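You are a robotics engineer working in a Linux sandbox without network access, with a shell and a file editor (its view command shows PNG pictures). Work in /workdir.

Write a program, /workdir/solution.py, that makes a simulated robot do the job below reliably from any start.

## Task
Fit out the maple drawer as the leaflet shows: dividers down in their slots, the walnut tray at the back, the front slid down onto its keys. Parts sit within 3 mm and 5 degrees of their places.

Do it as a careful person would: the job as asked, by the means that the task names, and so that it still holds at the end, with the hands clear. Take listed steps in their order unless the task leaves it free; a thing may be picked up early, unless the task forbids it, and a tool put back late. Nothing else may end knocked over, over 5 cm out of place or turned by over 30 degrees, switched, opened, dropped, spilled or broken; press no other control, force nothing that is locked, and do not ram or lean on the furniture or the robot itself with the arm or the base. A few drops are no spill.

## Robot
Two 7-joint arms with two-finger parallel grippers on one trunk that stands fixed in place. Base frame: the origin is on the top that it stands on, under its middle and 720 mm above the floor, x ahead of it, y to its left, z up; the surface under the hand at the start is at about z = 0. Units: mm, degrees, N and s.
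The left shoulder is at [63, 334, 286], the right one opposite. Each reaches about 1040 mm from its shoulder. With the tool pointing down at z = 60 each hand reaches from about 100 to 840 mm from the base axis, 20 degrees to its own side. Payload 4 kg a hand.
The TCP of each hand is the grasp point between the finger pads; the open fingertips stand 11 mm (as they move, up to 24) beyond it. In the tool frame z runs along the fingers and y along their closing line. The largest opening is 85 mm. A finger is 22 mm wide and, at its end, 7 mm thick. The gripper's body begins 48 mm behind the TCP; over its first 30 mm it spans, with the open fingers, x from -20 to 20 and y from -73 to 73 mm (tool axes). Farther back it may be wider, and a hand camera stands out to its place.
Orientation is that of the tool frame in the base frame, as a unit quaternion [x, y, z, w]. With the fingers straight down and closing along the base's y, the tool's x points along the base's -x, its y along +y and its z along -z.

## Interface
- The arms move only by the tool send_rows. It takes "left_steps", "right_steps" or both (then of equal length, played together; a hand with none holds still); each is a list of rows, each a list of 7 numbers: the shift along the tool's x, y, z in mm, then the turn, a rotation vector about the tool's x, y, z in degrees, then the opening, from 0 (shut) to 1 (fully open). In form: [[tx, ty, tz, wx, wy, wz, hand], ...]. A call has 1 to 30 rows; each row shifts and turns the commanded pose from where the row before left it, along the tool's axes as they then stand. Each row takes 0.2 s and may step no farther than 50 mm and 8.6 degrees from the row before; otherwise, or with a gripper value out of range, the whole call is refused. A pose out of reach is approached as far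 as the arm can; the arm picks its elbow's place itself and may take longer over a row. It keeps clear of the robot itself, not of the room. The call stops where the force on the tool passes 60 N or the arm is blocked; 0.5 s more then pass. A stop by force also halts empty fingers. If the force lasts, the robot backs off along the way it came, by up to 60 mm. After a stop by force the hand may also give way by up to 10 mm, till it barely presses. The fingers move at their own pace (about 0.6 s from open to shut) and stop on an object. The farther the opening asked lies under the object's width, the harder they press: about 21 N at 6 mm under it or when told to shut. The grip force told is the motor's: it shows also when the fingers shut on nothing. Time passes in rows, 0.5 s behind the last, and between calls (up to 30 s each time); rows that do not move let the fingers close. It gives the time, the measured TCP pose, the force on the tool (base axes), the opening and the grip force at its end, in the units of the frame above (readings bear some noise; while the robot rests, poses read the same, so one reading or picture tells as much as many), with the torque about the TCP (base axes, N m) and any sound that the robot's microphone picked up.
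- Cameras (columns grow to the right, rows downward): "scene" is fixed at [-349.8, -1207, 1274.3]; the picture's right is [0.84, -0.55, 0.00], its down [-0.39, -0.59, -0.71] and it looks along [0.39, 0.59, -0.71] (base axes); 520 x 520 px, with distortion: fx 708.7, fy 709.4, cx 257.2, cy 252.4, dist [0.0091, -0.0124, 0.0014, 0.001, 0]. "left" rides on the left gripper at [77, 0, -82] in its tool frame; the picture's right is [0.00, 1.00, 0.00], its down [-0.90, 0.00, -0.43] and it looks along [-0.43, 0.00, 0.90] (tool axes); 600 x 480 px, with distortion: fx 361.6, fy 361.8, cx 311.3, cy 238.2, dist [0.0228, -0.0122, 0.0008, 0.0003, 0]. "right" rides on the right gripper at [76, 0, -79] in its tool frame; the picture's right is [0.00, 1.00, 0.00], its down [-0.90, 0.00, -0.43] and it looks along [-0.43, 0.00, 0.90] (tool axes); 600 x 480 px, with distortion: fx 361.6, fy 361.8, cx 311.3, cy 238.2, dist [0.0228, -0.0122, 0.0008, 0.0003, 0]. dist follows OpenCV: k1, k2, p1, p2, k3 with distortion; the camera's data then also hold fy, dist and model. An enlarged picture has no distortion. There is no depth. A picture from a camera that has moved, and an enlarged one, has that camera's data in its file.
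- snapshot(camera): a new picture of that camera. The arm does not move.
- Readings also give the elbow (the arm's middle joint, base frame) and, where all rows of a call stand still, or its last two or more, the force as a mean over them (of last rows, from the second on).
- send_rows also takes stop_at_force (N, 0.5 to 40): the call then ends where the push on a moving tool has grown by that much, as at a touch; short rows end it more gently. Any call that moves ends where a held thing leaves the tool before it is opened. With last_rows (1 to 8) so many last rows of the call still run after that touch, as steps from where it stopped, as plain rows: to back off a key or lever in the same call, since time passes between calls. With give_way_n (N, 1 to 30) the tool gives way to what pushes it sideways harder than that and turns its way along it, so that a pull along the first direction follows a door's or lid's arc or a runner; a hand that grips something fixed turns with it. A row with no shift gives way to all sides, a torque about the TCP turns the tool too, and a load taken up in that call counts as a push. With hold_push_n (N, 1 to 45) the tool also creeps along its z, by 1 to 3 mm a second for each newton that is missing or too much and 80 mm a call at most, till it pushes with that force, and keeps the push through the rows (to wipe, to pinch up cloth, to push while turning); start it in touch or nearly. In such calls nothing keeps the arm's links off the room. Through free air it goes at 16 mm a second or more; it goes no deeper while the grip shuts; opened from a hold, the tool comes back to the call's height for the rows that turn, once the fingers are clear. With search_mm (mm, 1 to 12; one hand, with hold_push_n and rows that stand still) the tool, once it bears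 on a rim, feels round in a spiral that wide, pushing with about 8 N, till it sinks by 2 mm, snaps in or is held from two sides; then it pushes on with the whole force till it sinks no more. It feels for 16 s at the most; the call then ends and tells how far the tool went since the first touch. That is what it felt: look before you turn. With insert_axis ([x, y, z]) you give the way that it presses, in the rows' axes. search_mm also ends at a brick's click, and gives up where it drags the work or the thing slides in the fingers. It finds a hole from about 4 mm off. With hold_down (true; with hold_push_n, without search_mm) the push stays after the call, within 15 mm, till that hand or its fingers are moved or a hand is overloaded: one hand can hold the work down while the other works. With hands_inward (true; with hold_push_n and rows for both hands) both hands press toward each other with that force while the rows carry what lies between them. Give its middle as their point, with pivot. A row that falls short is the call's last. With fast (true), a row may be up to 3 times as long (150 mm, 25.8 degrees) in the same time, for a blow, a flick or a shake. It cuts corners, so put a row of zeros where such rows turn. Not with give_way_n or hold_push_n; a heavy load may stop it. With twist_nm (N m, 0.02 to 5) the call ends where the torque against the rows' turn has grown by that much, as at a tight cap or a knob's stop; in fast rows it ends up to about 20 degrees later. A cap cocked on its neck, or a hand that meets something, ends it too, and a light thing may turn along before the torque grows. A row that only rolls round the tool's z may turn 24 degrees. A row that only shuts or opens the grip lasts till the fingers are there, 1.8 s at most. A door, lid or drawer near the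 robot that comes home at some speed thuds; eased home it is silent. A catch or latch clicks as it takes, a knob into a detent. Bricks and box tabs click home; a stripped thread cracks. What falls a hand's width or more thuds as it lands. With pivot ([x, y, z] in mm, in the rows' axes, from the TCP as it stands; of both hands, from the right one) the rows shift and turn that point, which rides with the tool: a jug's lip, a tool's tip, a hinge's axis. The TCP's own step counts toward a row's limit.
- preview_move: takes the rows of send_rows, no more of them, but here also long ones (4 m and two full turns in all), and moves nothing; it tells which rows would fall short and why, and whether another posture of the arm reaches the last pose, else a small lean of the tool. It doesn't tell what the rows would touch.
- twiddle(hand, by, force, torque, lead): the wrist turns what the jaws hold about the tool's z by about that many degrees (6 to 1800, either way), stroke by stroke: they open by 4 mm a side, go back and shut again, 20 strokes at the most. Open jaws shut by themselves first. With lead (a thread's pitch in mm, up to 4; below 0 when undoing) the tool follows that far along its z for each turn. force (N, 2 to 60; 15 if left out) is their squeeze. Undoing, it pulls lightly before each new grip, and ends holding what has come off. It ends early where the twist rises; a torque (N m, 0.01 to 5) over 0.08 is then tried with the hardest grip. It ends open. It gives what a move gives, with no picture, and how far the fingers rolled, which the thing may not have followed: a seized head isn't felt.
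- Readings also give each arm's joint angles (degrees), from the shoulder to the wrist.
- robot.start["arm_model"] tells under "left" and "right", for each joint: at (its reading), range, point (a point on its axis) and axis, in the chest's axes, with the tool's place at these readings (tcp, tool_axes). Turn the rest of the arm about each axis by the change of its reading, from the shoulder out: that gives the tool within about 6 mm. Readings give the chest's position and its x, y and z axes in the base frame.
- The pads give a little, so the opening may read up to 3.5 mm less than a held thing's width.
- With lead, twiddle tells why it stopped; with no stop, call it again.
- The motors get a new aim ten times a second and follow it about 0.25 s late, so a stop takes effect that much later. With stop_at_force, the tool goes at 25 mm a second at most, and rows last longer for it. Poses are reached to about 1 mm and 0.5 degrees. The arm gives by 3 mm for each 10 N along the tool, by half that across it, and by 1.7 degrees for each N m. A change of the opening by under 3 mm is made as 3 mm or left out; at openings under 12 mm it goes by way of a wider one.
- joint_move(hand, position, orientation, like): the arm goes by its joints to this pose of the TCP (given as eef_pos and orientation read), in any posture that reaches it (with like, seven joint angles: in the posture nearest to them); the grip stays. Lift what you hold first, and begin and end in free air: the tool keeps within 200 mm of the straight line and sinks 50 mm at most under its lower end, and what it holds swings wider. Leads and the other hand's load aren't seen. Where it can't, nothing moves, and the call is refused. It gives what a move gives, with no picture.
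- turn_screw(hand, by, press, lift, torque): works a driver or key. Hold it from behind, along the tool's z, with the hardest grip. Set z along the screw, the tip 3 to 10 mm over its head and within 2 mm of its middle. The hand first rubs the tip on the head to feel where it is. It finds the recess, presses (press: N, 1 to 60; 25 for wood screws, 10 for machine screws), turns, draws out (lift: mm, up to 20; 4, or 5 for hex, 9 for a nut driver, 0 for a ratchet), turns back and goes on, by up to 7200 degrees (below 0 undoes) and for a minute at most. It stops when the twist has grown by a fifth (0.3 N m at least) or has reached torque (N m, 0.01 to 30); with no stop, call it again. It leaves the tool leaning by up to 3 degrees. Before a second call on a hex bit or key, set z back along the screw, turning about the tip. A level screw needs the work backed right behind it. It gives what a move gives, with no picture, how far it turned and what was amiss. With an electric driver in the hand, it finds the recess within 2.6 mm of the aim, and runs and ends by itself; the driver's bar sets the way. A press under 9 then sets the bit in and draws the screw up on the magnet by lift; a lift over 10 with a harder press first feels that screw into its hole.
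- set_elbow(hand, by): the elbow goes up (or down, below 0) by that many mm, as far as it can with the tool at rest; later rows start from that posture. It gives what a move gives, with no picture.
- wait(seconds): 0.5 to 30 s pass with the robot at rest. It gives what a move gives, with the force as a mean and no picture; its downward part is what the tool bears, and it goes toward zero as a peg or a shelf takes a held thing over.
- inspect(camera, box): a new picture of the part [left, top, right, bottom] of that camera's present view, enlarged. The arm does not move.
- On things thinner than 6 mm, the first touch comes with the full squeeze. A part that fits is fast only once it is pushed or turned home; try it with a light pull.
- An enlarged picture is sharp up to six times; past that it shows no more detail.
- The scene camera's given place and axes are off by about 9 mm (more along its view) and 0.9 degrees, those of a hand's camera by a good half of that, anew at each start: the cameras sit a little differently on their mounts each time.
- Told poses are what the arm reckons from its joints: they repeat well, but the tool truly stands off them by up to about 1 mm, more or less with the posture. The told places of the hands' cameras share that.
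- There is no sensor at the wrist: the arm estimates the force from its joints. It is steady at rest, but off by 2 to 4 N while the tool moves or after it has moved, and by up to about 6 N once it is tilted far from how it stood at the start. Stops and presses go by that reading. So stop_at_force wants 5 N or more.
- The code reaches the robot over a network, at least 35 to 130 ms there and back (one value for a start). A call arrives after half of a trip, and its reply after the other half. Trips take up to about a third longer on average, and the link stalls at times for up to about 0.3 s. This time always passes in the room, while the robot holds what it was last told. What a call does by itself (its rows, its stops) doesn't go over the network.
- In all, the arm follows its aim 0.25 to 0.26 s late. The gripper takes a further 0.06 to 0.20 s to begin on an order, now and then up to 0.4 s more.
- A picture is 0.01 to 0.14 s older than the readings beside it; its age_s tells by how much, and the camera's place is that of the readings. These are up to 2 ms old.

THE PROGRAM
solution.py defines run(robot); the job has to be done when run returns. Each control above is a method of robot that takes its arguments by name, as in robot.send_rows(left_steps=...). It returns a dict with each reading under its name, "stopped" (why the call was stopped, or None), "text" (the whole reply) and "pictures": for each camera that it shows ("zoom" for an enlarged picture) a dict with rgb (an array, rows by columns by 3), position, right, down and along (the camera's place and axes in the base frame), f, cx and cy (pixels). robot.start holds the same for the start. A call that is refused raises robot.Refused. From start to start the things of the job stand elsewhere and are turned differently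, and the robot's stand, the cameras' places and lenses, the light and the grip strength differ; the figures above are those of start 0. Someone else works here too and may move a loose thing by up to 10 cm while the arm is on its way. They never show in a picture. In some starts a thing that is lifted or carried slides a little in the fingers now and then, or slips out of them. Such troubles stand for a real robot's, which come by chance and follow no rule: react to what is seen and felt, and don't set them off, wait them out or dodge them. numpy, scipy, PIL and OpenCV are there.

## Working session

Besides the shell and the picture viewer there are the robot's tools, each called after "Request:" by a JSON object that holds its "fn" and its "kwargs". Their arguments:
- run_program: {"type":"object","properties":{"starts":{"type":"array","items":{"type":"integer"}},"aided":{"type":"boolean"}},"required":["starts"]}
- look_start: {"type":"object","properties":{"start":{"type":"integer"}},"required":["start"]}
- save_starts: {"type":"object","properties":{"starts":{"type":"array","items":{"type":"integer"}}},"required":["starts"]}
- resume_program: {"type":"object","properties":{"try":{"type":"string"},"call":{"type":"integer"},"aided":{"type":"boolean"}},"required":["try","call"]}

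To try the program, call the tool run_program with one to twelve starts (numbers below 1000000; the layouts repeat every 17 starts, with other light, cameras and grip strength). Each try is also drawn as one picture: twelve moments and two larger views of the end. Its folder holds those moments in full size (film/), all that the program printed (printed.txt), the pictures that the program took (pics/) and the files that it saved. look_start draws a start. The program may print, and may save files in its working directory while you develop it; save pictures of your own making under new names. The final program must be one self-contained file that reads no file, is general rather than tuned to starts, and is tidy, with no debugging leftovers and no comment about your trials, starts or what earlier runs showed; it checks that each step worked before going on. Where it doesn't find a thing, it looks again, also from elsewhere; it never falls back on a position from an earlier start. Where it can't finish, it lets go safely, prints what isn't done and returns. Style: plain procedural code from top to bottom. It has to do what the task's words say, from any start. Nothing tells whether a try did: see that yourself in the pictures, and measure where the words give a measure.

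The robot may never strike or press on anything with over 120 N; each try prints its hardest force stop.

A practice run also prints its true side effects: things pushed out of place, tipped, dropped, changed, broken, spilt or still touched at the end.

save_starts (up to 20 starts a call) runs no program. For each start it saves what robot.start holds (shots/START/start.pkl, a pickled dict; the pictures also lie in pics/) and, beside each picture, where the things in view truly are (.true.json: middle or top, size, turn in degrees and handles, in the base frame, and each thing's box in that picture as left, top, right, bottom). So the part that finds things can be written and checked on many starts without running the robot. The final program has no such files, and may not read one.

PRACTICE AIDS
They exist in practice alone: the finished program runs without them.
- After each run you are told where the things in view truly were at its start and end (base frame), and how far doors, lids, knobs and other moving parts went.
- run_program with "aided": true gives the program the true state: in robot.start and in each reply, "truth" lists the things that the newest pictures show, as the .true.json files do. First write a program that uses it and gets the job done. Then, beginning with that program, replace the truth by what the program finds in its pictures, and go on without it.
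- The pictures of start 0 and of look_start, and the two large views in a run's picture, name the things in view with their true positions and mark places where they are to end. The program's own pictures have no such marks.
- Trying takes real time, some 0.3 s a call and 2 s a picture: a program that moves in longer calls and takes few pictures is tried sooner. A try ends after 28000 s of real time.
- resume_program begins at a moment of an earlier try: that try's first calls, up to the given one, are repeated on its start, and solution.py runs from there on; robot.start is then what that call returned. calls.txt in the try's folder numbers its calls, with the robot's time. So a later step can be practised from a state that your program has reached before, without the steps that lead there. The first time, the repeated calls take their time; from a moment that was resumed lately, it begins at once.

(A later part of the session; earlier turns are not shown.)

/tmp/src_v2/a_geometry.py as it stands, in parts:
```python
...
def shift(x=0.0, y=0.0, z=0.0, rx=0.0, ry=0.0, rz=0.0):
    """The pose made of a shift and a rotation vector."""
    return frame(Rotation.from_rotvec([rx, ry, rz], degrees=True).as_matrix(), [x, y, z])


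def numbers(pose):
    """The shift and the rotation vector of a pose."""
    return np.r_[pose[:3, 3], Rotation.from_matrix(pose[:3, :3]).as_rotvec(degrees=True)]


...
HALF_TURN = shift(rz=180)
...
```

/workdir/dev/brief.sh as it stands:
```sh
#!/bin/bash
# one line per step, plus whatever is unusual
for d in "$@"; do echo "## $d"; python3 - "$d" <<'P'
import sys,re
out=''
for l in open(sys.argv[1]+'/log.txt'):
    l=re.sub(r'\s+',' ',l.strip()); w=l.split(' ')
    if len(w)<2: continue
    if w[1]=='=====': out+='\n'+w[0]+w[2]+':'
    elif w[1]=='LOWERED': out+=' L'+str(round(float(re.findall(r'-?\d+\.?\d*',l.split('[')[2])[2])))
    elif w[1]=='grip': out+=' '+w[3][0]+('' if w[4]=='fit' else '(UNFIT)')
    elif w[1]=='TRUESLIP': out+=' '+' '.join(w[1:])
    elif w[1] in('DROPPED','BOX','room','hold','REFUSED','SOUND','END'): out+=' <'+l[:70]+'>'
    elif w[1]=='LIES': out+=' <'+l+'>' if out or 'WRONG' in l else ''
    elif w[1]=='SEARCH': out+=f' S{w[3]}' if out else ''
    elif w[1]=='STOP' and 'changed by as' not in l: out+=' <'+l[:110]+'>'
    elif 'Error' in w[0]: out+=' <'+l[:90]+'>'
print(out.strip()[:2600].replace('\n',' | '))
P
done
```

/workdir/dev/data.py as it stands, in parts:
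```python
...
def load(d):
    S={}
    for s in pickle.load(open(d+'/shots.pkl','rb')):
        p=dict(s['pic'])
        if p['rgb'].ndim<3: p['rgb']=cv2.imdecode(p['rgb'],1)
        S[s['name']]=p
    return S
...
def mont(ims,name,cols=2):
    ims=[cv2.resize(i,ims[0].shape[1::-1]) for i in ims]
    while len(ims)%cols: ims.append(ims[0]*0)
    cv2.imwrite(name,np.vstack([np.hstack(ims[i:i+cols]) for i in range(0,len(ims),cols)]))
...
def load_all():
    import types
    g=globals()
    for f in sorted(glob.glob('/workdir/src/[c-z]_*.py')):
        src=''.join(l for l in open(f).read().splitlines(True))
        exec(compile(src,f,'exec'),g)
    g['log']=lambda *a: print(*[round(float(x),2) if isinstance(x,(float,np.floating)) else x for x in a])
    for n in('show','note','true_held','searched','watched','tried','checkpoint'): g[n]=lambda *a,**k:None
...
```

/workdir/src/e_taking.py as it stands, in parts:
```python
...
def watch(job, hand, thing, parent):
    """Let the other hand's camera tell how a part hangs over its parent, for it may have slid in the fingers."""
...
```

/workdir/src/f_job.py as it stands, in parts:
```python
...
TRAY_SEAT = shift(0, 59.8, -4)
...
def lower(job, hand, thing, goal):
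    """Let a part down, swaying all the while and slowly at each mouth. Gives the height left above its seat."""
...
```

```bash
cd /workdir; cat > /tmp/t24.py <<'E'
exec(open('dev/data.py').read()); load_all()
W=pickle.load(open('/tmp/W.pkl','rb'))
travel=lambda *a:True
for k in (0,8,11,30,37,46):
    w=W[k]; v=w.views[0]; job=w.job; hand=next(h for h in job.hands if h.name==w.spot); thing=next(t for t in job.things if t.parent is hand)
    look=lambda *a:v
    print(watch(job,hand,thing,next(t for t in job.things if t.kind==('tray' if thing.kind=='slat' else 'box'))))
follow=lambda job,hand,poses,**k: P.extend(poses)
measured=lambda job,hand: hand.pose; told=lambda *a:0
for kind,seat in(('tray',TRAY_SEAT),('tray',TRAY_SEAT@HALF_TURN),('side',shift(92.3,-40,-37))):
    P=[]; thing=next(t for t in job.things if t.kind==kind); thing.pose=np.eye(4)
    lower(job,hand,thing,job.box.pose@seat)
    print(np.array([numbers(inv(job.box.pose)@p)[:3] for p in P[::7]]).T)
E
python3 /tmp/t24.py
```

```text
SLIDE 0.69 0.68 [ 0.1   0.21 -0.35 -0.   -0.16  0.02] [0.68 0.56 0.45 0.48]
[ 0.1   0.21 -0.35 -0.   -0.16  0.02]
SLIDE 0.66 0.52 [-0.81 -0.02  0.48  0.    0.34  0.  ] [0.51]
[-0.81 -0.02  0.48  0.    0.34  0.  ]
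SLIDE 0.64 0.45 [  0.74   0.05 -10.28   0.     0.09   0.01] [0.43 0.4 ]
[  0.74   0.05 -10.28   0.     0.09   0.01]
SLIDE 0.66 0.57 [ 0.22 -0.01  0.73  0.   11.75  0.03] [0.57 0.53 0.47 0.47]
[ 0.22 -0.01  0.73  0.   11.75  0.03]
SLIDE 0.59 0.62 [ 4.22 -0.02 -1.2   0.    2.69  0.  ] [0.6]
[ 4.22 -0.02 -1.2   0.    2.69  0.  ]
SLIDE 0.63 0.59 [ 3.54  0.04 -0.21 -0.   17.31 -0.  ] [0.59 0.44 0.4  0.38]
[ 3.54  0.04 -0.21 -0.   17.31 -0.  ]
LOWERED 1 [ 46.45 -53.17  73.48 123.29 123.82  -7.69] 0
[[ 0.   -1.05  0.65  0.65 -1.05  0.    0.51]
 [57.3  57.02 56.9  57.02 60.18 60.58 60.24]
 [37.   33.52 31.21 28.9  18.4   7.9  -2.6 ]]
LOWERED 1 [ -46.45   53.17   73.48 -123.86  123.33    7.78] 0
[[ 0.   -1.05  0.65  0.65 -1.05  0.    0.51]
 [57.3  57.02 56.9  57.02 60.18 60.58 60.24]
 [37.   33.52 31.21 28.9  18.4   7.9  -2.6 ]]
LOWERED 1 [-45.85  46.63 106.48 123.29 123.82  -7.69] 0
[[ 91.3   90.25  91.95  91.96  91.25  92.3   93.35  91.65  91.65  93.35  93.    91.95  93.65  93.65  91.4   92.3 ]
 [-40.   -40.85 -41.2  -40.85 -40.   -39.15 -38.8  -39.15 -40.   -40.85 -41.2  -40.85 -40.   -39.15 -38.8  -39.69]
 [ 44.    40.52  38.21  35.9   25.4   14.9    5.57   3.26   0.95  -2.53 -13.03 -15.34 -17.65 -19.96 -25.78 -36.28]]
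```

Request:
{"fn": "run_program", "kwargs": {"starts": [10,11,12,13,14,15], "aided": true}}

```text
start 10: the program ran to its end; ended at 1180 s after 445 calls; force stops 0; side effects: none; picture: runs/018_start10/film.png
truly, at the start (base frame, mm): maple drawer box middle [359.0, -57.0, 43.0], turned -88.0 degrees; long divider middle [355.0, 150.0, 26.0], turned 0.0 degrees; long divider middle [355.0, 240.0, 26.0], turned 0.0 degrees; cross divider middle [355.0, 195.0, 26.0], turned 0.0 degrees; cross divider middle [355.0, 285.0, 26.0], turned 0.0 degrees; side divider middle [240.0, -415.0, 26.0], turned -90.0 degrees; side divider middle [326.0, -415.0, 26.0], turned -90.0 degrees; middle divider middle [283.0, -415.0, 26.0], turned -90.0 degrees; walnut top tray middle [355.0, -291.0, 17.0], turned 2.0 degrees; walnut slat middle [369.0, -415.0, 20.0], turned -90.0 degrees; walnut slat middle [412.0, -415.0, 20.0], turned -90.0 degrees; walnut slat middle [455.0, -415.0, 20.0], turned -90.0 degrees; sage drawer front middle [482.0, 484.0, 53.0], turned 161.0 degrees; drawer leaflet middle [641.0, -68.0, 133.0], turned -82.0 degrees
truly, at the end (base frame, mm): 
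Stopped: a side part does not go into its place. Not fitted: side, tray, slat, slat, slat, front

start 11: the program ran to its end; ended at 848 s after 374 calls; force stops 0; side effects: none; picture: runs/018_start11/film.png
truly, at the start (base frame, mm): maple drawer box middle [323.0, -108.0, 43.0], turned -177.0 degrees; long divider middle [355.0, 50.0, 26.0], turned 0.0 degrees; long divider middle [355.0, 140.0, 26.0], turned 0.0 degrees; cross divider middle [355.0, 95.0, 26.0], turned 0.0 degrees; cross divider middle [355.0, 185.0, 26.0], turned 0.0 degrees; side divider middle [240.0, -515.0, 26.0], turned -90.0 degrees; side divider middle [326.0, -515.0, 26.0], turned -90.0 degrees; middle divider middle [283.0, -515.0, 26.0], turned -90.0 degrees; walnut top tray middle [274.0, -332.0, 17.0], turned -4.0 degrees; walnut slat middle [369.0, -515.0, 20.0], turned -90.0 degrees; walnut slat middle [412.0, -515.0, 20.0], turned -90.0 degrees; walnut slat middle [455.0, -515.0, 20.0], turned -90.0 degrees; sage drawer front middle [285.0, 337.0, 53.0], turned 176.0 degrees; drawer leaflet middle [638.0, -99.0, 133.0], turned -94.0 degrees
truly, at the end (base frame, mm): maple drawer box middle [325.0, -126.0, 43.0], turned -177.0 degrees; long divider middle [371.0, -126.0, 28.0], turned -87.0 degrees; long divider middle [279.0, -132.0, 28.0], turned -87.0 degrees; cross divider middle [326.0, -141.0, 28.0], turned -177.0 degrees; side divider middle [415.0, -84.0, 28.0], turned 3.0 degrees; side divider middle [231.0, -95.0, 28.0], turned -177.0 degrees; middle divider middle [321.0, -59.0, 28.0], turned -177.0 degrees; walnut top tray middle [329.0, -190.0, 65.0], turned -177.0 degrees; walnut slat middle [263.0, -193.0, 67.0], turned -87.0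 degrees; walnut slat middle [329.0, -189.0, 67.0], turned -87.0 degrees; walnut slat middle [395.0, -187.0, 67.0], turned -87.0 degrees; sage drawer front middle [317.0, 16.0, 53.0], turned -177.0 degrees

start 12: the program ran to its end; ended at 991 s after 417 calls; force stops 0; side effects: none; picture: runs/018_start12/film.png
truly, at the start (base frame, mm): maple drawer box middle [376.0, 12.0, 43.0], turned -91.0 degrees; long divider middle [355.0, 200.0, 26.0], turned 0.0 degrees; long divider middle [355.0, 290.0, 26.0], turned 0.0 degrees; cross divider middle [355.0, 245.0, 26.0], turned 0.0 degrees; cross divider middle [355.0, 335.0, 26.0], turned 0.0 degrees; side divider middle [240.0, -365.0, 26.0], turned -90.0 degrees; side divider middle [326.0, -365.0, 26.0], turned -90.0 degrees; middle divider middle [283.0, -365.0, 26.0], turned -90.0 degrees; walnut top tray middle [355.0, -217.0, 17.0], turned -3.0 degrees; walnut slat middle [369.0, -365.0, 20.0], turned -90.0 degrees; walnut slat middle [412.0, -365.0, 20.0], turned -90.0 degrees; walnut slat middle [455.0, -365.0, 20.0], turned -90.0 degrees; sage drawer front middle [387.0, 472.0, 53.0], turned 153.0 degrees; drawer leaflet middle [646.0, 81.0, 133.0], turned -88.0 degrees
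truly, at the end (base frame, mm): maple drawer box middle [373.0, 3.0, 43.0], turned -90.0 degrees; long divider middle [376.0, 49.0, 28.0], turned 0.0 degrees; long divider middle [376.0, -43.0, 28.0], turned 0.0 degrees; cross divider middle [387.0, 3.0, 28.0], turned -90.0 degrees; side divider middle [335.0, -90.0, 28.0], turned -91.0 degrees; side divider middle [336.0, 96.0, 28.0], turned 89.0 degrees; middle divider middle [306.0, 3.0, 28.0], turned -90.0 degrees; walnut top tray middle [436.0, 2.0, 65.0], turned -90.0 degrees; walnut slat middle [436.0, -64.0, 67.0], turned 180.0 degrees; walnut slat middle [437.0, 2.0, 67.0], turned 180.0 degrees; walnut slat middle [437.0, 68.0, 67.0], turned 180.0 degrees; sage drawer front middle [230.0, 3.0, 53.0], turned -90.0 degrees

start 13: the program ran to its end; ended at 859 s after 365 calls; force stops 0; side effects: none; picture: runs/018_start13/film.png
truly, at the start (base frame, mm): maple drawer box middle [386.0, -47.0, 43.0], turned -170.0 degrees; long divider middle [355.0, 150.0, 26.0], turned 0.0 degrees; long divider middle [355.0, 240.0, 26.0], turned 0.0 degrees; cross divider middle [355.0, 195.0, 26.0], turned 0.0 degrees; cross divider middle [355.0, 285.0, 26.0], turned 0.0 degrees; side divider middle [240.0, -415.0, 26.0], turned -90.0 degrees; side divider middle [326.0, -415.0, 26.0], turned -90.0 degrees; middle divider middle [283.0, -415.0, 26.0], turned -90.0 degrees; walnut top tray middle [325.0, -294.0, 17.0], turned -1.0 degrees; walnut slat middle [369.0, -415.0, 20.0], turned -90.0 degrees; walnut slat middle [412.0, -415.0, 20.0], turned -90.0 degrees; walnut slat middle [455.0, -415.0, 20.0], turned -90.0 degrees; sage drawer front middle [548.0, 423.0, 53.0], turned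 152.0 degrees; drawer leaflet middle [674.0, -50.0, 133.0], turned -90.0 degrees
truly, at the end (base frame, mm): maple drawer box middle [387.0, -47.0, 43.0], turned -170.0 degrees; long divider middle [433.0, -41.0, 28.0], turned -80.0 degrees; long divider middle [342.0, -58.0, 28.0], turned -80.0 degrees; cross divider middle [390.0, -62.0, 28.0], turned -170.0 degrees; side divider middle [472.0, 7.0, 28.0], turned 11.0 degrees; side divider middle [289.0, -27.0, 28.0], turned -169.0 degrees; middle divider middle [375.0, 19.0, 28.0], turned 11.0 degrees; walnut top tray middle [400.0, -110.0, 65.0], turned 10.0 degrees; walnut slat middle [335.0, -122.0, 67.0], turned -80.0 degrees; walnut slat middle [400.0, -110.0, 67.0], turned -80.0 degrees; walnut slat middle [465.0, -98.0, 67.0], turned -79.0 degrees; sage drawer front middle [361.0, 93.0, 53.0], turned -170.0 degrees

start 14: the program ran to its end; ended at 963 s after 420 calls; force stops 0; side effects: none; picture: runs/018_start14/film.png
truly, at the start (base frame, mm): maple drawer box middle [230.0, 36.0, 43.0], turned -171.0 degrees; long divider middle [355.0, 250.0, 26.0], turned 0.0 degrees; long divider middle [355.0, 340.0, 26.0], turned 0.0 degrees; cross divider middle [355.0, 295.0, 26.0], turned 0.0 degrees; cross divider middle [355.0, 385.0, 26.0], turned 0.0 degrees; side divider middle [240.0, -315.0, 26.0], turned -90.0 degrees; side divider middle [326.0, -315.0, 26.0], turned -90.0 degrees; middle divider middle [283.0, -315.0, 26.0], turned -90.0 degrees; walnut top tray middle [355.0, -185.0, 17.0], turned 0.0 degrees; walnut slat middle [369.0, -315.0, 20.0], turned -90.0 degrees; walnut slat middle [412.0, -315.0, 20.0], turned -90.0 degrees; walnut slat middle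 [455.0, -315.0, 20.0], turned -90.0 degrees; sage drawer front middle [383.0, 552.0, 56.0], turned -122.0 degrees; drawer leaflet middle [637.0, 33.0, 133.0], turned -96.0 degrees
truly, at the end (base frame, mm): maple drawer box middle [229.0, 35.0, 43.0], turned -171.0 degrees; long divider middle [275.0, 39.0, 28.0], turned -81.0 degrees; long divider middle [184.0, 24.0, 28.0], turned -81.0 degrees; cross divider middle [231.0, 20.0, 28.0], turned 9.0 degrees; side divider middle [314.0, 86.0, 28.0], turned 9.0 degrees; side divider middle [132.0, 56.0, 28.0], turned -171.0 degrees; middle divider middle [218.0, 101.0, 28.0], turned -171.0 degrees; walnut top tray middle [240.0, -28.0, 65.0], turned 9.0 degrees; walnut slat middle [175.0, -38.0, 67.0], turned -81.0 degrees; walnut slat middle [240.0, -28.0, 67.0], turned -81.0 degrees; walnut slat middle [305.0, -18.0, 67.0], turned -81.0 degrees; sage drawer front middle [206.0, 175.0, 53.0], turned -171.0 degrees

start 15: the program ran to its end; ended at 1005 s after 447 calls; force stops 0; side effects: none; picture: runs/018_start15/film.png
truly, at the start (base frame, mm): maple drawer box middle [408.0, -10.0, 43.0], turned -93.0 degrees; long divider middle [355.0, 200.0, 26.0], turned 0.0 degrees; long divider middle [355.0, 290.0, 26.0], turned 0.0 degrees; cross divider middle [355.0, 245.0, 26.0], turned 0.0 degrees; cross divider middle [355.0, 335.0, 26.0], turned 0.0 degrees; side divider middle [240.0, -365.0, 26.0], turned -90.0 degrees; side divider middle [326.0, -365.0, 26.0], turned -90.0 degrees; middle divider middle [283.0, -365.0, 26.0], turned -90.0 degrees; walnut top tray middle [379.0, -236.0, 17.0], turned 2.0 degrees; walnut slat middle [369.0, -365.0, 20.0], turned -90.0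 degrees; walnut slat middle [412.0, -365.0, 20.0], turned -90.0 degrees; walnut slat middle [455.0, -365.0, 20.0], turned -90.0 degrees; sage drawer front middle [422.0, 505.0, 53.0], turned 161.0 degrees; drawer leaflet middle [677.0, -10.0, 133.0], turned -90.0 degrees
truly, at the end (base frame, mm): maple drawer box middle [409.0, -9.0, 43.0], turned -92.0 degrees; long divider middle [414.0, 37.0, 28.0], turned -2.0 degrees; long divider middle [411.0, -55.0, 28.0], turned -2.0 degrees; cross divider middle [476.0, -11.0, 28.0], turned -92.0 degrees; cross divider middle [424.0, -9.0, 28.0], turned -92.0 degrees; side divider middle [369.0, -100.0, 28.0], turned -92.0 degrees; side divider middle [376.0, 85.0, 28.0], turned 88.0 degrees; middle divider middle [343.0, -6.0, 28.0], turned -92.0 degrees; walnut top tray middle [121.0, 11.0, 17.0], turned 63.0 degrees; walnut slat middle [369.0, -365.0, 20.0], turned -90.0 degrees; walnut slat middle [412.0, -365.0, 20.0], turned -90.0 degrees; walnut slat middle [455.0, -365.0, 20.0], turned -90.0 degrees; sage drawer front middle [422.0, 505.0, 53.0], turned 161.0 degrees
Stopped: a tray part does not go into its place. Not fitted: tray, slat, slat, slat, front
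```

```bash
cd /workdir; dev/brief.sh runs/018_*
```

```text
## runs/018_start10
[56]long: l L0 | [78]long: r L0 | [103]cross: l L1 | [129]cross: l L1 | [153]middle: r L0 | [180]side: r L0 | [206]side: r <[219] hold out 0.9 [ 368.13 19.91 220.03 0.34 -122.23 -121.93]> l <[231] hold out 1.21 [ 368.13 19.91 220.03 0.34 -122.23 -121.93]> l(UNFIT) <[245] hold out -12.37 [375.4 -14.24 232.96 48.54 10.92 15.14]> r <[255] hold out -12.37 [375.4 -14.24 232.96 48.54 10.92 15.14]> r TRUESLIP [ 8.4 -1.3 1.7] tilt 179 TRUESLIP [ 6.5 -0.7 1. ] tilt 180 L29 TRUESLIP [ 7.1 -1. 2.8] tilt 127 TRUESLIP [ 6.8 -1.4 2.7] tilt 127 L28 TRUESLIP [ 7.7 -1.1 2.6] tilt 127 TRUESLIP [ 7.3 -1.4 3.3] tilt 126 L28 TRUESLIP [ 7.3 -1.3 2.4] tilt 126 TRUESLIP [ 7.1 -1.4 2.6] tilt 126 L28 TRUESLIP [ 7. -0.8 2.7] tilt 126 TRUESLIP [ 6.8 -0.8 3.2] tilt 126 L28 TRUESLIP [ 6.9 -1.5 3.1] tilt 126 TRUESLIP [ 6.8 -1.6 2.7] tilt 126 L28 TRUESLIP [ 7.7 -1.3 3. ] tilt 126 TRUESLIP [ 7.6 -1.5 3.4] tilt 126 L28 TRUESLIP [ 7.5 -0.7 2.6] tilt 127 TRUESLIP [ 7.5 -1.4 2.8] tilt 126 L28 TRUESLIP [ 7.1 -1.5 3.7] tilt 126 TRUESLIP [ 6.9 -1.1 3. ] tilt 127 L28 TRUESLIP [ 6.8 -1.3 3.2] tilt 126 TRUESLIP [ 7. -0.6 3.3] tilt 126 L28 TRUESLIP [ 6.9 -0.7 3. ] tilt 126 TRUESLIP [ 7.5 -1.3 3.8] tilt 126 L28 TRUESLIP [ 7.5 -1.2 4.1] tilt 126 TRUESLIP [ 7.6 -1.3 3.8] tilt 126 L28 TRUESLIP [ 7.4 -1.5 3.8] tilt 126 TRUESLIP [ 7. -0.8 3.9] tilt 126 L27 TRUESLIP [ 7.2 -0.7 3.6] tilt 126 TRUESLIP [ 7.8 -1.8 3.4] tilt 126 L28 <RuntimeError: a side part does not go into its place> <[445] END 1602 s real>
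## runs/018_start11
[56]long: <[56] room 10.33 [ -0. -16. 0.] 0.0> l TRUESLIP [-0.4 1.6 -5.1] tilt 0 L1 | [88]long: l L0 | [111]cross: r L0 | [141]cross: r L0 | [166]middle: r L0 | [189]side: r TRUESLIP [-1. -0.5 -4.7] tilt 0 L0 | [215]side: r L1 | [241]tray: r L0 | [264]slat: r L0 | [286]slat: r L1 <[308] room tray [ -1.36 61. -4.39 -0.09 0.08 179.9 ]> | [319]slat: r L1 | [343]front: l <[346] STOP ["left hand out of reach, approached as far as the arm can: row 15 (row 15: the arm would meet the > L14 <[374] END 1058 s real>
## runs/018_start12
[57]long: <[57] room 4.04 [-4. -6.93 0. ] 0.0> l L0 | [91]long: r L0 | [116]cross: r L0 | [143]cross: l L1 | [172]middle: l TRUESLIP [2.4 1.4 1.8] tilt 0 L15 TRUESLIP [2.3 1. 2.2] tilt 1 L17 TRUESLIP [3. 1.1 0.3] tilt 0 L18 L0 | [228]side: l L0 | [252]side: r L1 | [282]tray: l TRUESLIP [0.7 0.9 0.1] tilt 4 L2 | [309]slat: r L0 | [337]slat: r L0 | [359]slat: r L0 | [381]front: l L13 <[417] END 1322 s real>
## runs/018_start13
[73]long: l L1 | [95]long: l L0 | [118]cross: r L0 | [145]cross: r L1 | [171]middle: r L0 | [194]side: r L1 | [218]side: r L1 | [242]tray: r L0 | [264]slat: r L0 | [286]slat: r L0 | [308]slat: r L0 | [330]front: l L13 <[365] END 1090 s real>
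## runs/018_start14
<[2] STOP ['left hand out of reach, approached as far as the arm can: row 10 (row 10: joint 6, 7 at its end (1 > | [57]long: l L1 | [81]long: l L0 | [104]cross: l TRUESLIP [ 1.7 0.5 -2.5] tilt 0 L1 | [128]cross: l L0 | [152]middle: l <[160] STOP stopped in row 5 (left hand): the held thing left the tool; the commanded p []> <[160] DROPPED middle [ 279.04 -296.28 177.36]> S0.65 <[171] LIES [355.0, -426.0, 3.0] 156.0 tilt 90 found [ 355. -425. 3.] tilt 90 OK> S0.75 <[182] LIES [355.0, -426.0, 3.0] 156.0 tilt 90 found [ 355. -426. 3.] tilt 90 OK> r(UNFIT) <[188] hold out -12.82 [366.06 12.36 235.22 -40.02 -6.7 15.65]> l L0 | [215]side: l L0 | [239]side: r TRUESLIP [ 0.6 0.1 -4.5] tilt 0 L0 | [263]tray: r L0 | [285]slat: r L1 <[309] room tray [-1.49 61.02 -4.14 0.03 -0.09 -0.02]> | [320]slat: r L0 | [341]slat: r L1 | [363]front: l L13 l L14 <[420] END 1257 s real>
## runs/018_start15
[55]long: l L0 | [77]long: r L1 | [102]cross: r TRUESLIP [ 3.5 -0.1 0.6] tilt 0 L0 | [129]cross: l L1 | [158]middle: l TRUESLIP [0.9 3. 0.4] tilt 0 L0 | [181]side: l L0 | [205]side: r L1 | [235]tray: l TRUESLIP [-0.4 1.6 -0.2] tilt 4 TRUESLIP [-4.4 2.9 -2.6] tilt 2 L39 TRUESLIP [-4.7 3.6 -2.2] tilt 2 TRUESLIP [-7.3 3.4 -4.2] tilt 3 L41 TRUESLIP [-7. 4.3 -3.6] tilt 3 TRUESLIP [-6.6 4.6 -4.2] tilt 3 L42 TRUESLIP [-6.6 4.2 -4.6] tilt 3 TRUESLIP [-6.5 4. -4.5] tilt 3 L42 TRUESLIP [-7.5 4.1 -4.3] tilt 3 TRUESLIP [-6.8 4.6 -4.8] tilt 3 L42 TRUESLIP [-6.9 4.3 -4.5] tilt 3 TRUESLIP [-6.9 4.2 -4.2] tilt 3 L42 TRUESLIP [-6.7 2.6 -4.7] tilt 3 TRUESLIP [-4.1 3. -2.7] tilt 3 L40 TRUESLIP [-3.6 4.1 -3.4] tilt 3 TRUESLIP [-3.8 3.9 -3. ] tilt 2 L40 TRUESLIP [-4.6 4.4 -3. ] tilt 2 TRUESLIP [-4.3 3.5 -2.7] tilt 2 L40 TRUESLIP [-3.7 3.1 -2.7] tilt 2 TRUESLIP [-4.1 2.7 -3. ] tilt 2 L7 TRUESLIP [-3.9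 2.9 -2.6] tilt 2 TRUESLIP [-4.2 3.9 -2.5] tilt 3 L37 TRUESLIP [-3.9 3.4 -2.4] tilt 1 TRUESLIP [-4.2 2.5 -3. ] tilt 2 L21 TRUESLIP [-4.4 2.5 -1.1] tilt 2 TRUESLIP [-3.9 2.2 -1.9] tilt 2 L20 TRUESLIP [-4.1 2.5 -0.5] tilt 2 TRUESLIP [-3.8 2.4 -0.3] tilt 2 L34 TRUESLIP [-4.7 2.9 -0.9] tilt 2 TRUESLIP [-4.4 2.1 -0.4] tilt 2 L34 TRUESLIP [-4.6 2.3 -0.3] tilt 2 TRUESLIP [-4.9 1.8 -0.2] tilt 2 L34 TRUESLIP [-4. 2.5 0.3] tilt 2 TRUESLIP [-4.5 2.2 0. ] tilt 2 L29 TRUESLIP [-4.7 1.8 0.9] tilt 1 TRUESLIP [-4.6 1.7 1.1] tilt 3 L36 TRUESLIP [-4.3 1.6 0.9] tilt 2 TRUESLIP [-4.2 2.3 1.3] tilt 2 L28 <RuntimeError: a tray part does not go into its place> <[447] STOP stopped in row 15 (left hand): the arm was blocked (arm near the robot's bo []> <[447] END 1460 s real>
```

```bash
cd /workdir; awk '/^\[206\] =====/{f=1} f' runs/018_start10/log.txt | head -62 | cut -c1-175
```

```text
[206] ===== side
[206] grip side right fit -20/-19 w 6.0 [-0.  0. 20.  0. -0.  0.] room 4.5 turn 108
[207] travel left [200. 570. 290.] -76 True [-74.4, 17.7, 2.2, 98.0, -14.9, 93.5, -24.9]
[208] travel right [ 327. -415.  160.] -90 True [-51.8, 12.3, -39.1, 127.3, 11.3, 43.5, 95.0]
[209] refit side 0.75 [-0.16 -0.75 -0.01  0.01 -0.    0.02]
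[212] closed 6.1 29.1 [-0.32  0.03  0.08 -0.03  0.18 -0.  ] [-0.9, 0.7, 1.2]
[214] travel right [ 325. -150.  155.] -88 True [-2.0, 20.2, -45.3, 121.6, 20.0, 45.5, 36.0]
[215] unwind [32.7, 14.3, -1.2, 122.7, 0.0, 42.9, 57.7] [ 34.  14.   0. 123.  -0.  43.  58.] [-0.93 -0.53  0.92  0.13  0.19  0.32] None
[217] TRUE [ 0.7 -0.5  1. ] tilt 0
[217] refit side 0.51 [ 0.   -0.2   0.    0.    0.    0.08]
[217] refit box 0.63 [ 0.08  0.8   0.54 -0.05 -0.02 -0.08]
[218] travel left [517.  81. 370.] -130 True [-1.3, 44.7, -27.2, 46.7, -21.5, 105.7, -74.8]
[219] SLIDE 0.68 0.48 [ 0.76 -0.06  0.01  0.   -0.19 -0.01] [0.46 0.39 0.47 0.45]
[219] hold out 0.9 [ 368.13   19.91  220.03    0.34 -122.23 -121.93]
[220] travel right [372. -24. 220.] 1 True [-24.2, 60.3, -32.7, 124.9, 103.5, -62.2, 79.4]
[222] refit side 0.5 [-1.48 -0.72  1.1   0.85 -0.42  0.64]
[222] grip side left fit 30/37 w 6.0 [ 24.   0.  10.  -0.  -0. 180.] room 1.5 turn 132
[223] travel left [391. 125. 285.] 8 True [-12.4, 16.9, -3.9, 121.3, -60.6, 69.6, -141.9]
[224] refit side 0.4 [-0.06 -1.29 -2.76 -0.02 -0.17 -0.17]
[227] closed 13.3 29.9 [-0.13 -4.16 -1.83  1.05  0.05  0.13] [4.1, -2.0, 7.8]
[230] travel left [200. 570. 290.] -75 True [-74.7, 17.4, 2.0, 98.3, -15.0, 93.2, -24.9]
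[231] hold out 1.21 [ 368.13   19.91  220.03    0.34 -122.23 -121.93]
[232] travel right [371. -23. 222.] 2 True [-24.0, 61.3, -33.0, 124.4, 103.9, -62.8, 79.8]
[234] refit side 0.6 [-0.28  2.7  -0.01 -1.56 -1.61 -0.67]
[234] grip side left UNFIT 41/47 w 40.0 [ -32.   -7.   20.  -11.  122. -122.] room 4.2 turn 119
[236] travel left [336.  -5. 350.] 4 True [10.8, 33.3, -78.0, 79.2, 38.1, 93.7, 91.7]
[237] unwind [52.5, 15.7, -2.6, 80.4, 6.2, 82.5, 120.5] [ 55.  15.   0.  81.   6.  82. 121.] [ 0.31  0.16 -0.69 -0.16  0.16 -0.15] None
[239] refit side 0.35 [-0.23  0.22  3.59  0.02  1.74 -0.  ]
[242] closed 40.1 29.6 [-0.59 -0.18  0.07  0.06  0.09 -0.14] [0.4, -0.7, 1.9]
[245] travel right [ 200. -570.  290.] 72 True [-82.8, 17.4, -7.2, 98.5, 165.7, -92.0, 151.0]
[245] hold out -12.37 [375.4  -14.24 232.96  48.54  10.92  15.14]
[247] travel left [401.  20. 229.] -165 True [38.5, 20.6, 28.5, 117.1, -66.2, 58.1, 16.7]
[249] refit side 0.4 [-3.01  4.19 -2.    2.3  -4.63 -4.41]
[249] grip side right fit -7/0 w 6.0 [ -0.   0.  20.  -0.  -0. 180.] room 4.5 turn 38
[250] travel right [394. -99. 306.] -170 True [128.6, -41.1, 101.3, 107.9, 166.8, -55.9, 175.2]
[251] unwind [0.2, 19.2, 0.8, 106.4, -50.4, 78.6, 31.9] [ -0.  20.   0. 106. -51.  79.  32.] [-0.05 -0.19  0.17 -0.39  0.19  0.03] None
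[253] refit side 0.24 [-0.11 -0.19  0.01 -0.01 -0.    0.8 ]
[254] travel right [ 200. -570.  290.] 72 True [-45.6, 19.8, 42.7, 99.2, -22.3, 97.8, -13.8]
[255] hold out -12.37 [375.4  -14.24 232.96  48.54  10.92  15.14]
[256] travel left [402.  20. 227.] -158 True [38.8, 18.7, 27.9, 122.5, -73.3, 52.9, 19.5]
[258] refit side 0.41 [ 0.04 -5.08  2.37 -4.01  3.94  5.76]
[258] grip side right fit -9/-1 w 6.0 [ -0.   0.  20.  -0.  -0. 180.] room 4.5 turn 36
[259] travel right [413. -92. 310.] -156 True [2.8, 24.2, -3.3, 93.1, -40.8, 83.8, 30.1]
[260] refit side 0.45 [ 0.23 -1.2  -0.01  0.    0.   -1.01]
[263] closed 6.1 28.5 [-0.01 -0.15 -0.29  0.57 -0.02 -0.22] [-0.9, 1.8, 1.5]
[266] travel left [200. 570. 290.] -75 True [-30.0, 28.7, 69.0, 99.9, -27.4, 103.8, 1.4]
[267] unwind [-74.3, 17.7, 2.9, 98.3, -15.2, 93.3, -24.2] [-76.  18.   0.  98. -15.  93. -26.] [ 1.58 -1.47  1.55 -0.01 -0.36  0.15] None
[269] travel right [ 325. -150.  155.] 92 True [63.0, 15.6, 35.6, 123.3, -13.1, 44.5, -107.1]
[270] TRUESLIP [ 8.4 -1.3  1.7] tilt 179
[270] refit side 0.6 [ 0.    0.25 -0.   -0.   -0.   -0.2 ]
[270] refit box 0.6 [-0.17  0.36  0.03 -0.08  0.1   0.03]
[271] travel left [519.  80. 370.] -130 True [-0.9, 45.6, -27.0, 45.2, -21.5, 106.4, -75.1]
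[272] SLIDE 0.68 0.46 [ 0.92 -0.03  1.45  0.    0.58  0.  ] [0.46 0.39 0.35 0.42]
[275] TRUESLIP [ 6.5 -0.7  1. ] tilt 180
[275] refit side 0.62 [ 0.    0.03 -0.    0.    0.    0.01]
[275] refit box 0.6 [ 0.31  0.03  0.05 -0.02  0.08  0.  ]
[278] STOP stopped in row 16 (right hand): the force on the tool changed by as much as []
[278] LOWERED 1 [-0.94  0.22 28.72 -0.26 -0.02 -0.61] [-0.4, 1.0, 1.8]
[280] travel left [200. 570. 290.] -75 True [-72.7, 17.2, 4.4, 98.4, -15.3, 93.5, -24.2]
[281] travel right [ 326. -149.  153.] 92 True [63.8, 16.5, 36.6, 123.0, -13.8, 44.8, -106.3]
[282] TRUESLIP [ 7.1 -1.   2.8] tilt 127
[282] refit side 0.22 [-0.    0.29  0.   -0.   -0.    0.74]
```

```bash
cd /workdir; awk '/^\[235\] =====/{f=1} f' runs/018_start15/log.txt | head -36 | cut -c1-175; tail -8 runs/018_start15/log.txt | cut -c1-250
```

```text
[235] ===== tray
[235] grip tray left fit -20/-19 w 8 [ -0. -48.  20.  -0.  -0. 180.] room 4.5 turn 64
[237] travel right [ 200. -570.  290.] 69 True [-33.6, 24.6, 63.3, 100.4, -27.2, 101.4, -6.8]
[238] unwind [-77.8, 16.6, 0.6, 99.1, -16.6, 92.3, -28.4] [-78.  16.   0.  99. -17.  92. -29.] [-0.13 -0.85 -0.39 -0.13 -0.04 -0.32] None
[240] travel left [ 380. -284.  147.] -178 True [55.1, 68.2, -39.9, 26.2, 36.7, 91.2, -73.1]
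[241] refit tray 0.66 [-2.16 -0.67  0.78 -0.01 -0.01 -0.42]
[244] closed 8.1 26.0 [-0.25 -0.22 -0.41 -0.27 -0.23 -0.33] [0.8, 2.3, -1.7]
[246] travel left [423. -10. 148.] 88 True [8.5, 53.2, -67.4, 88.2, 50.5, 73.6, 9.0]
[247] unwind [42.5, 34.5, -1.1, 89.6, 1.3, 56.4, 47.8] [43. 34.  0. 90.  0. 56. 49.] [-0.85  1.48  0.01 -0.11 -0.46 -0.47] None
[249] TRUESLIP [-0.4  1.6 -0.2] tilt 4
[249] refit tray 0.35 [ 0.   -0.39  0.    0.   -0.   -0.56]
[250] travel right [ 287. -332.  407.] 60 True [-68.0, -12.2, -9.1, 112.8, -38.2, 100.8, -60.6]
[251] SLIDE 0.58 0.42 [ 5.99  0.07  2.2  -1.95  3.55  0.04] [0.42]
[254] TRUESLIP [-4.4  2.9 -2.6] tilt 2
[254] refit tray 0.38 [-0.   -0.93  0.   -0.    0.   -0.51]
[255] STOP stopped in row 23 (left hand): the force on the tool changed by as much as  []
[255] LOWERED 1 [-0.41 -2.83 39.41  0.9   0.1  -0.3 ] [3.7, 0.8, -0.9]
[257] travel right [ 200. -570.  290.] 69 True [-77.7, 16.4, 1.1, 99.5, -16.8, 92.0, -28.4]
[258] travel left [424.  -5. 144.] 89 True [39.2, 32.6, -3.2, 94.4, 0.0, 49.7, 49.8]
[259] TRUESLIP [-4.7  3.6 -2.2] tilt 2
[259] refit tray 0.4 [ 0.    0.22  0.01  0.   -0.   -0.26]
[260] travel right [ 286. -332.  406.] 60 True [-67.5, -12.3, -8.6, 113.1, -38.1, 100.6, -60.5]
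[261] SLIDE 0.56 0.36 [ 2.12 -0.05  1.49 -0.75 -0.41  0.01] [0.35]
[264] TRUESLIP [-7.3  3.4 -4.2] tilt 3
[264] refit tray 0.31 [ 0.    0.72 -0.01 -0.   -0.    0.57]
[265] STOP stopped in row 20 (left hand): the force on the tool changed by as much as  []
[265] LOWERED 1 [ 0.05 -2.41 41.37  0.8   0.01  0.13] [1.3, 1.2, -2.3]
[267] travel right [ 200. -570.  290.] 69 True [-77.4, 16.6, 1.4, 99.3, -16.6, 92.4, -28.4]
[268] travel left [424.  -3. 142.] 89 True [40.4, 32.4, -2.7, 95.4, 1.7, 48.4, 47.5]
[269] TRUESLIP [-7.   4.3 -3.6] tilt 3
[269] refit tray 0.4 [ 0.   -0.55  0.   -0.   -0.   -0.64]
[270] travel right [ 286. -332.  407.] 60 True [-67.7, -12.6, -8.3, 113.2, -38.2, 100.7, -60.2]
[271] SLIDE 0.54 0.36 [-0.66 -0.11  0.88 -0.23 -0.87  0.02] [0.35]
[274] TRUESLIP [-6.6  4.6 -4.2] tilt 3
[274] refit tray 0.31 [ 0.   -0.1   0.    0.   -0.   -0.76]
[275] STOP stopped in row 21 (left hand): the force on the tool changed by as much as  []

[441] hold: set down [150.     0.    40.76 155.88  90.    -0.  ]
[442] travel right [ 200. -570.  290.] 69 True [-74.5, 16.5, 5.0, 99.4, -17.2, 92.6, -27.4]
[443] travel left [150.   0.  66.] -120 True [85.4, 28.8, 16.6, 124.3, -19.1, 29.9, -114.0]
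[444] STOP stopped in row 5 (left hand): the force on the tool changed by as much as w []
[447] STOP stopped in row 15 (left hand): the arm was blocked (arm near the robot's bo []
[447] travel left [200. 570. 290.] -70 False [60.7, -34.6, 56.0, 134.9, 9.7, 64.3, -101.6]
[447] END 1460 s real
```

```bash
cd /workdir; python3 -c "
exec(open('dev/data.py').read())
fs=['018_start10/fit219obs','018_start15/fit251obs','018_start15/fit249tray','018_start15/fit261obs']
mont([cv2.imread('runs/'+f+'.jpg') for f in fs],'/tmp/m.jpg',2)"
```

```text
(no output)
```

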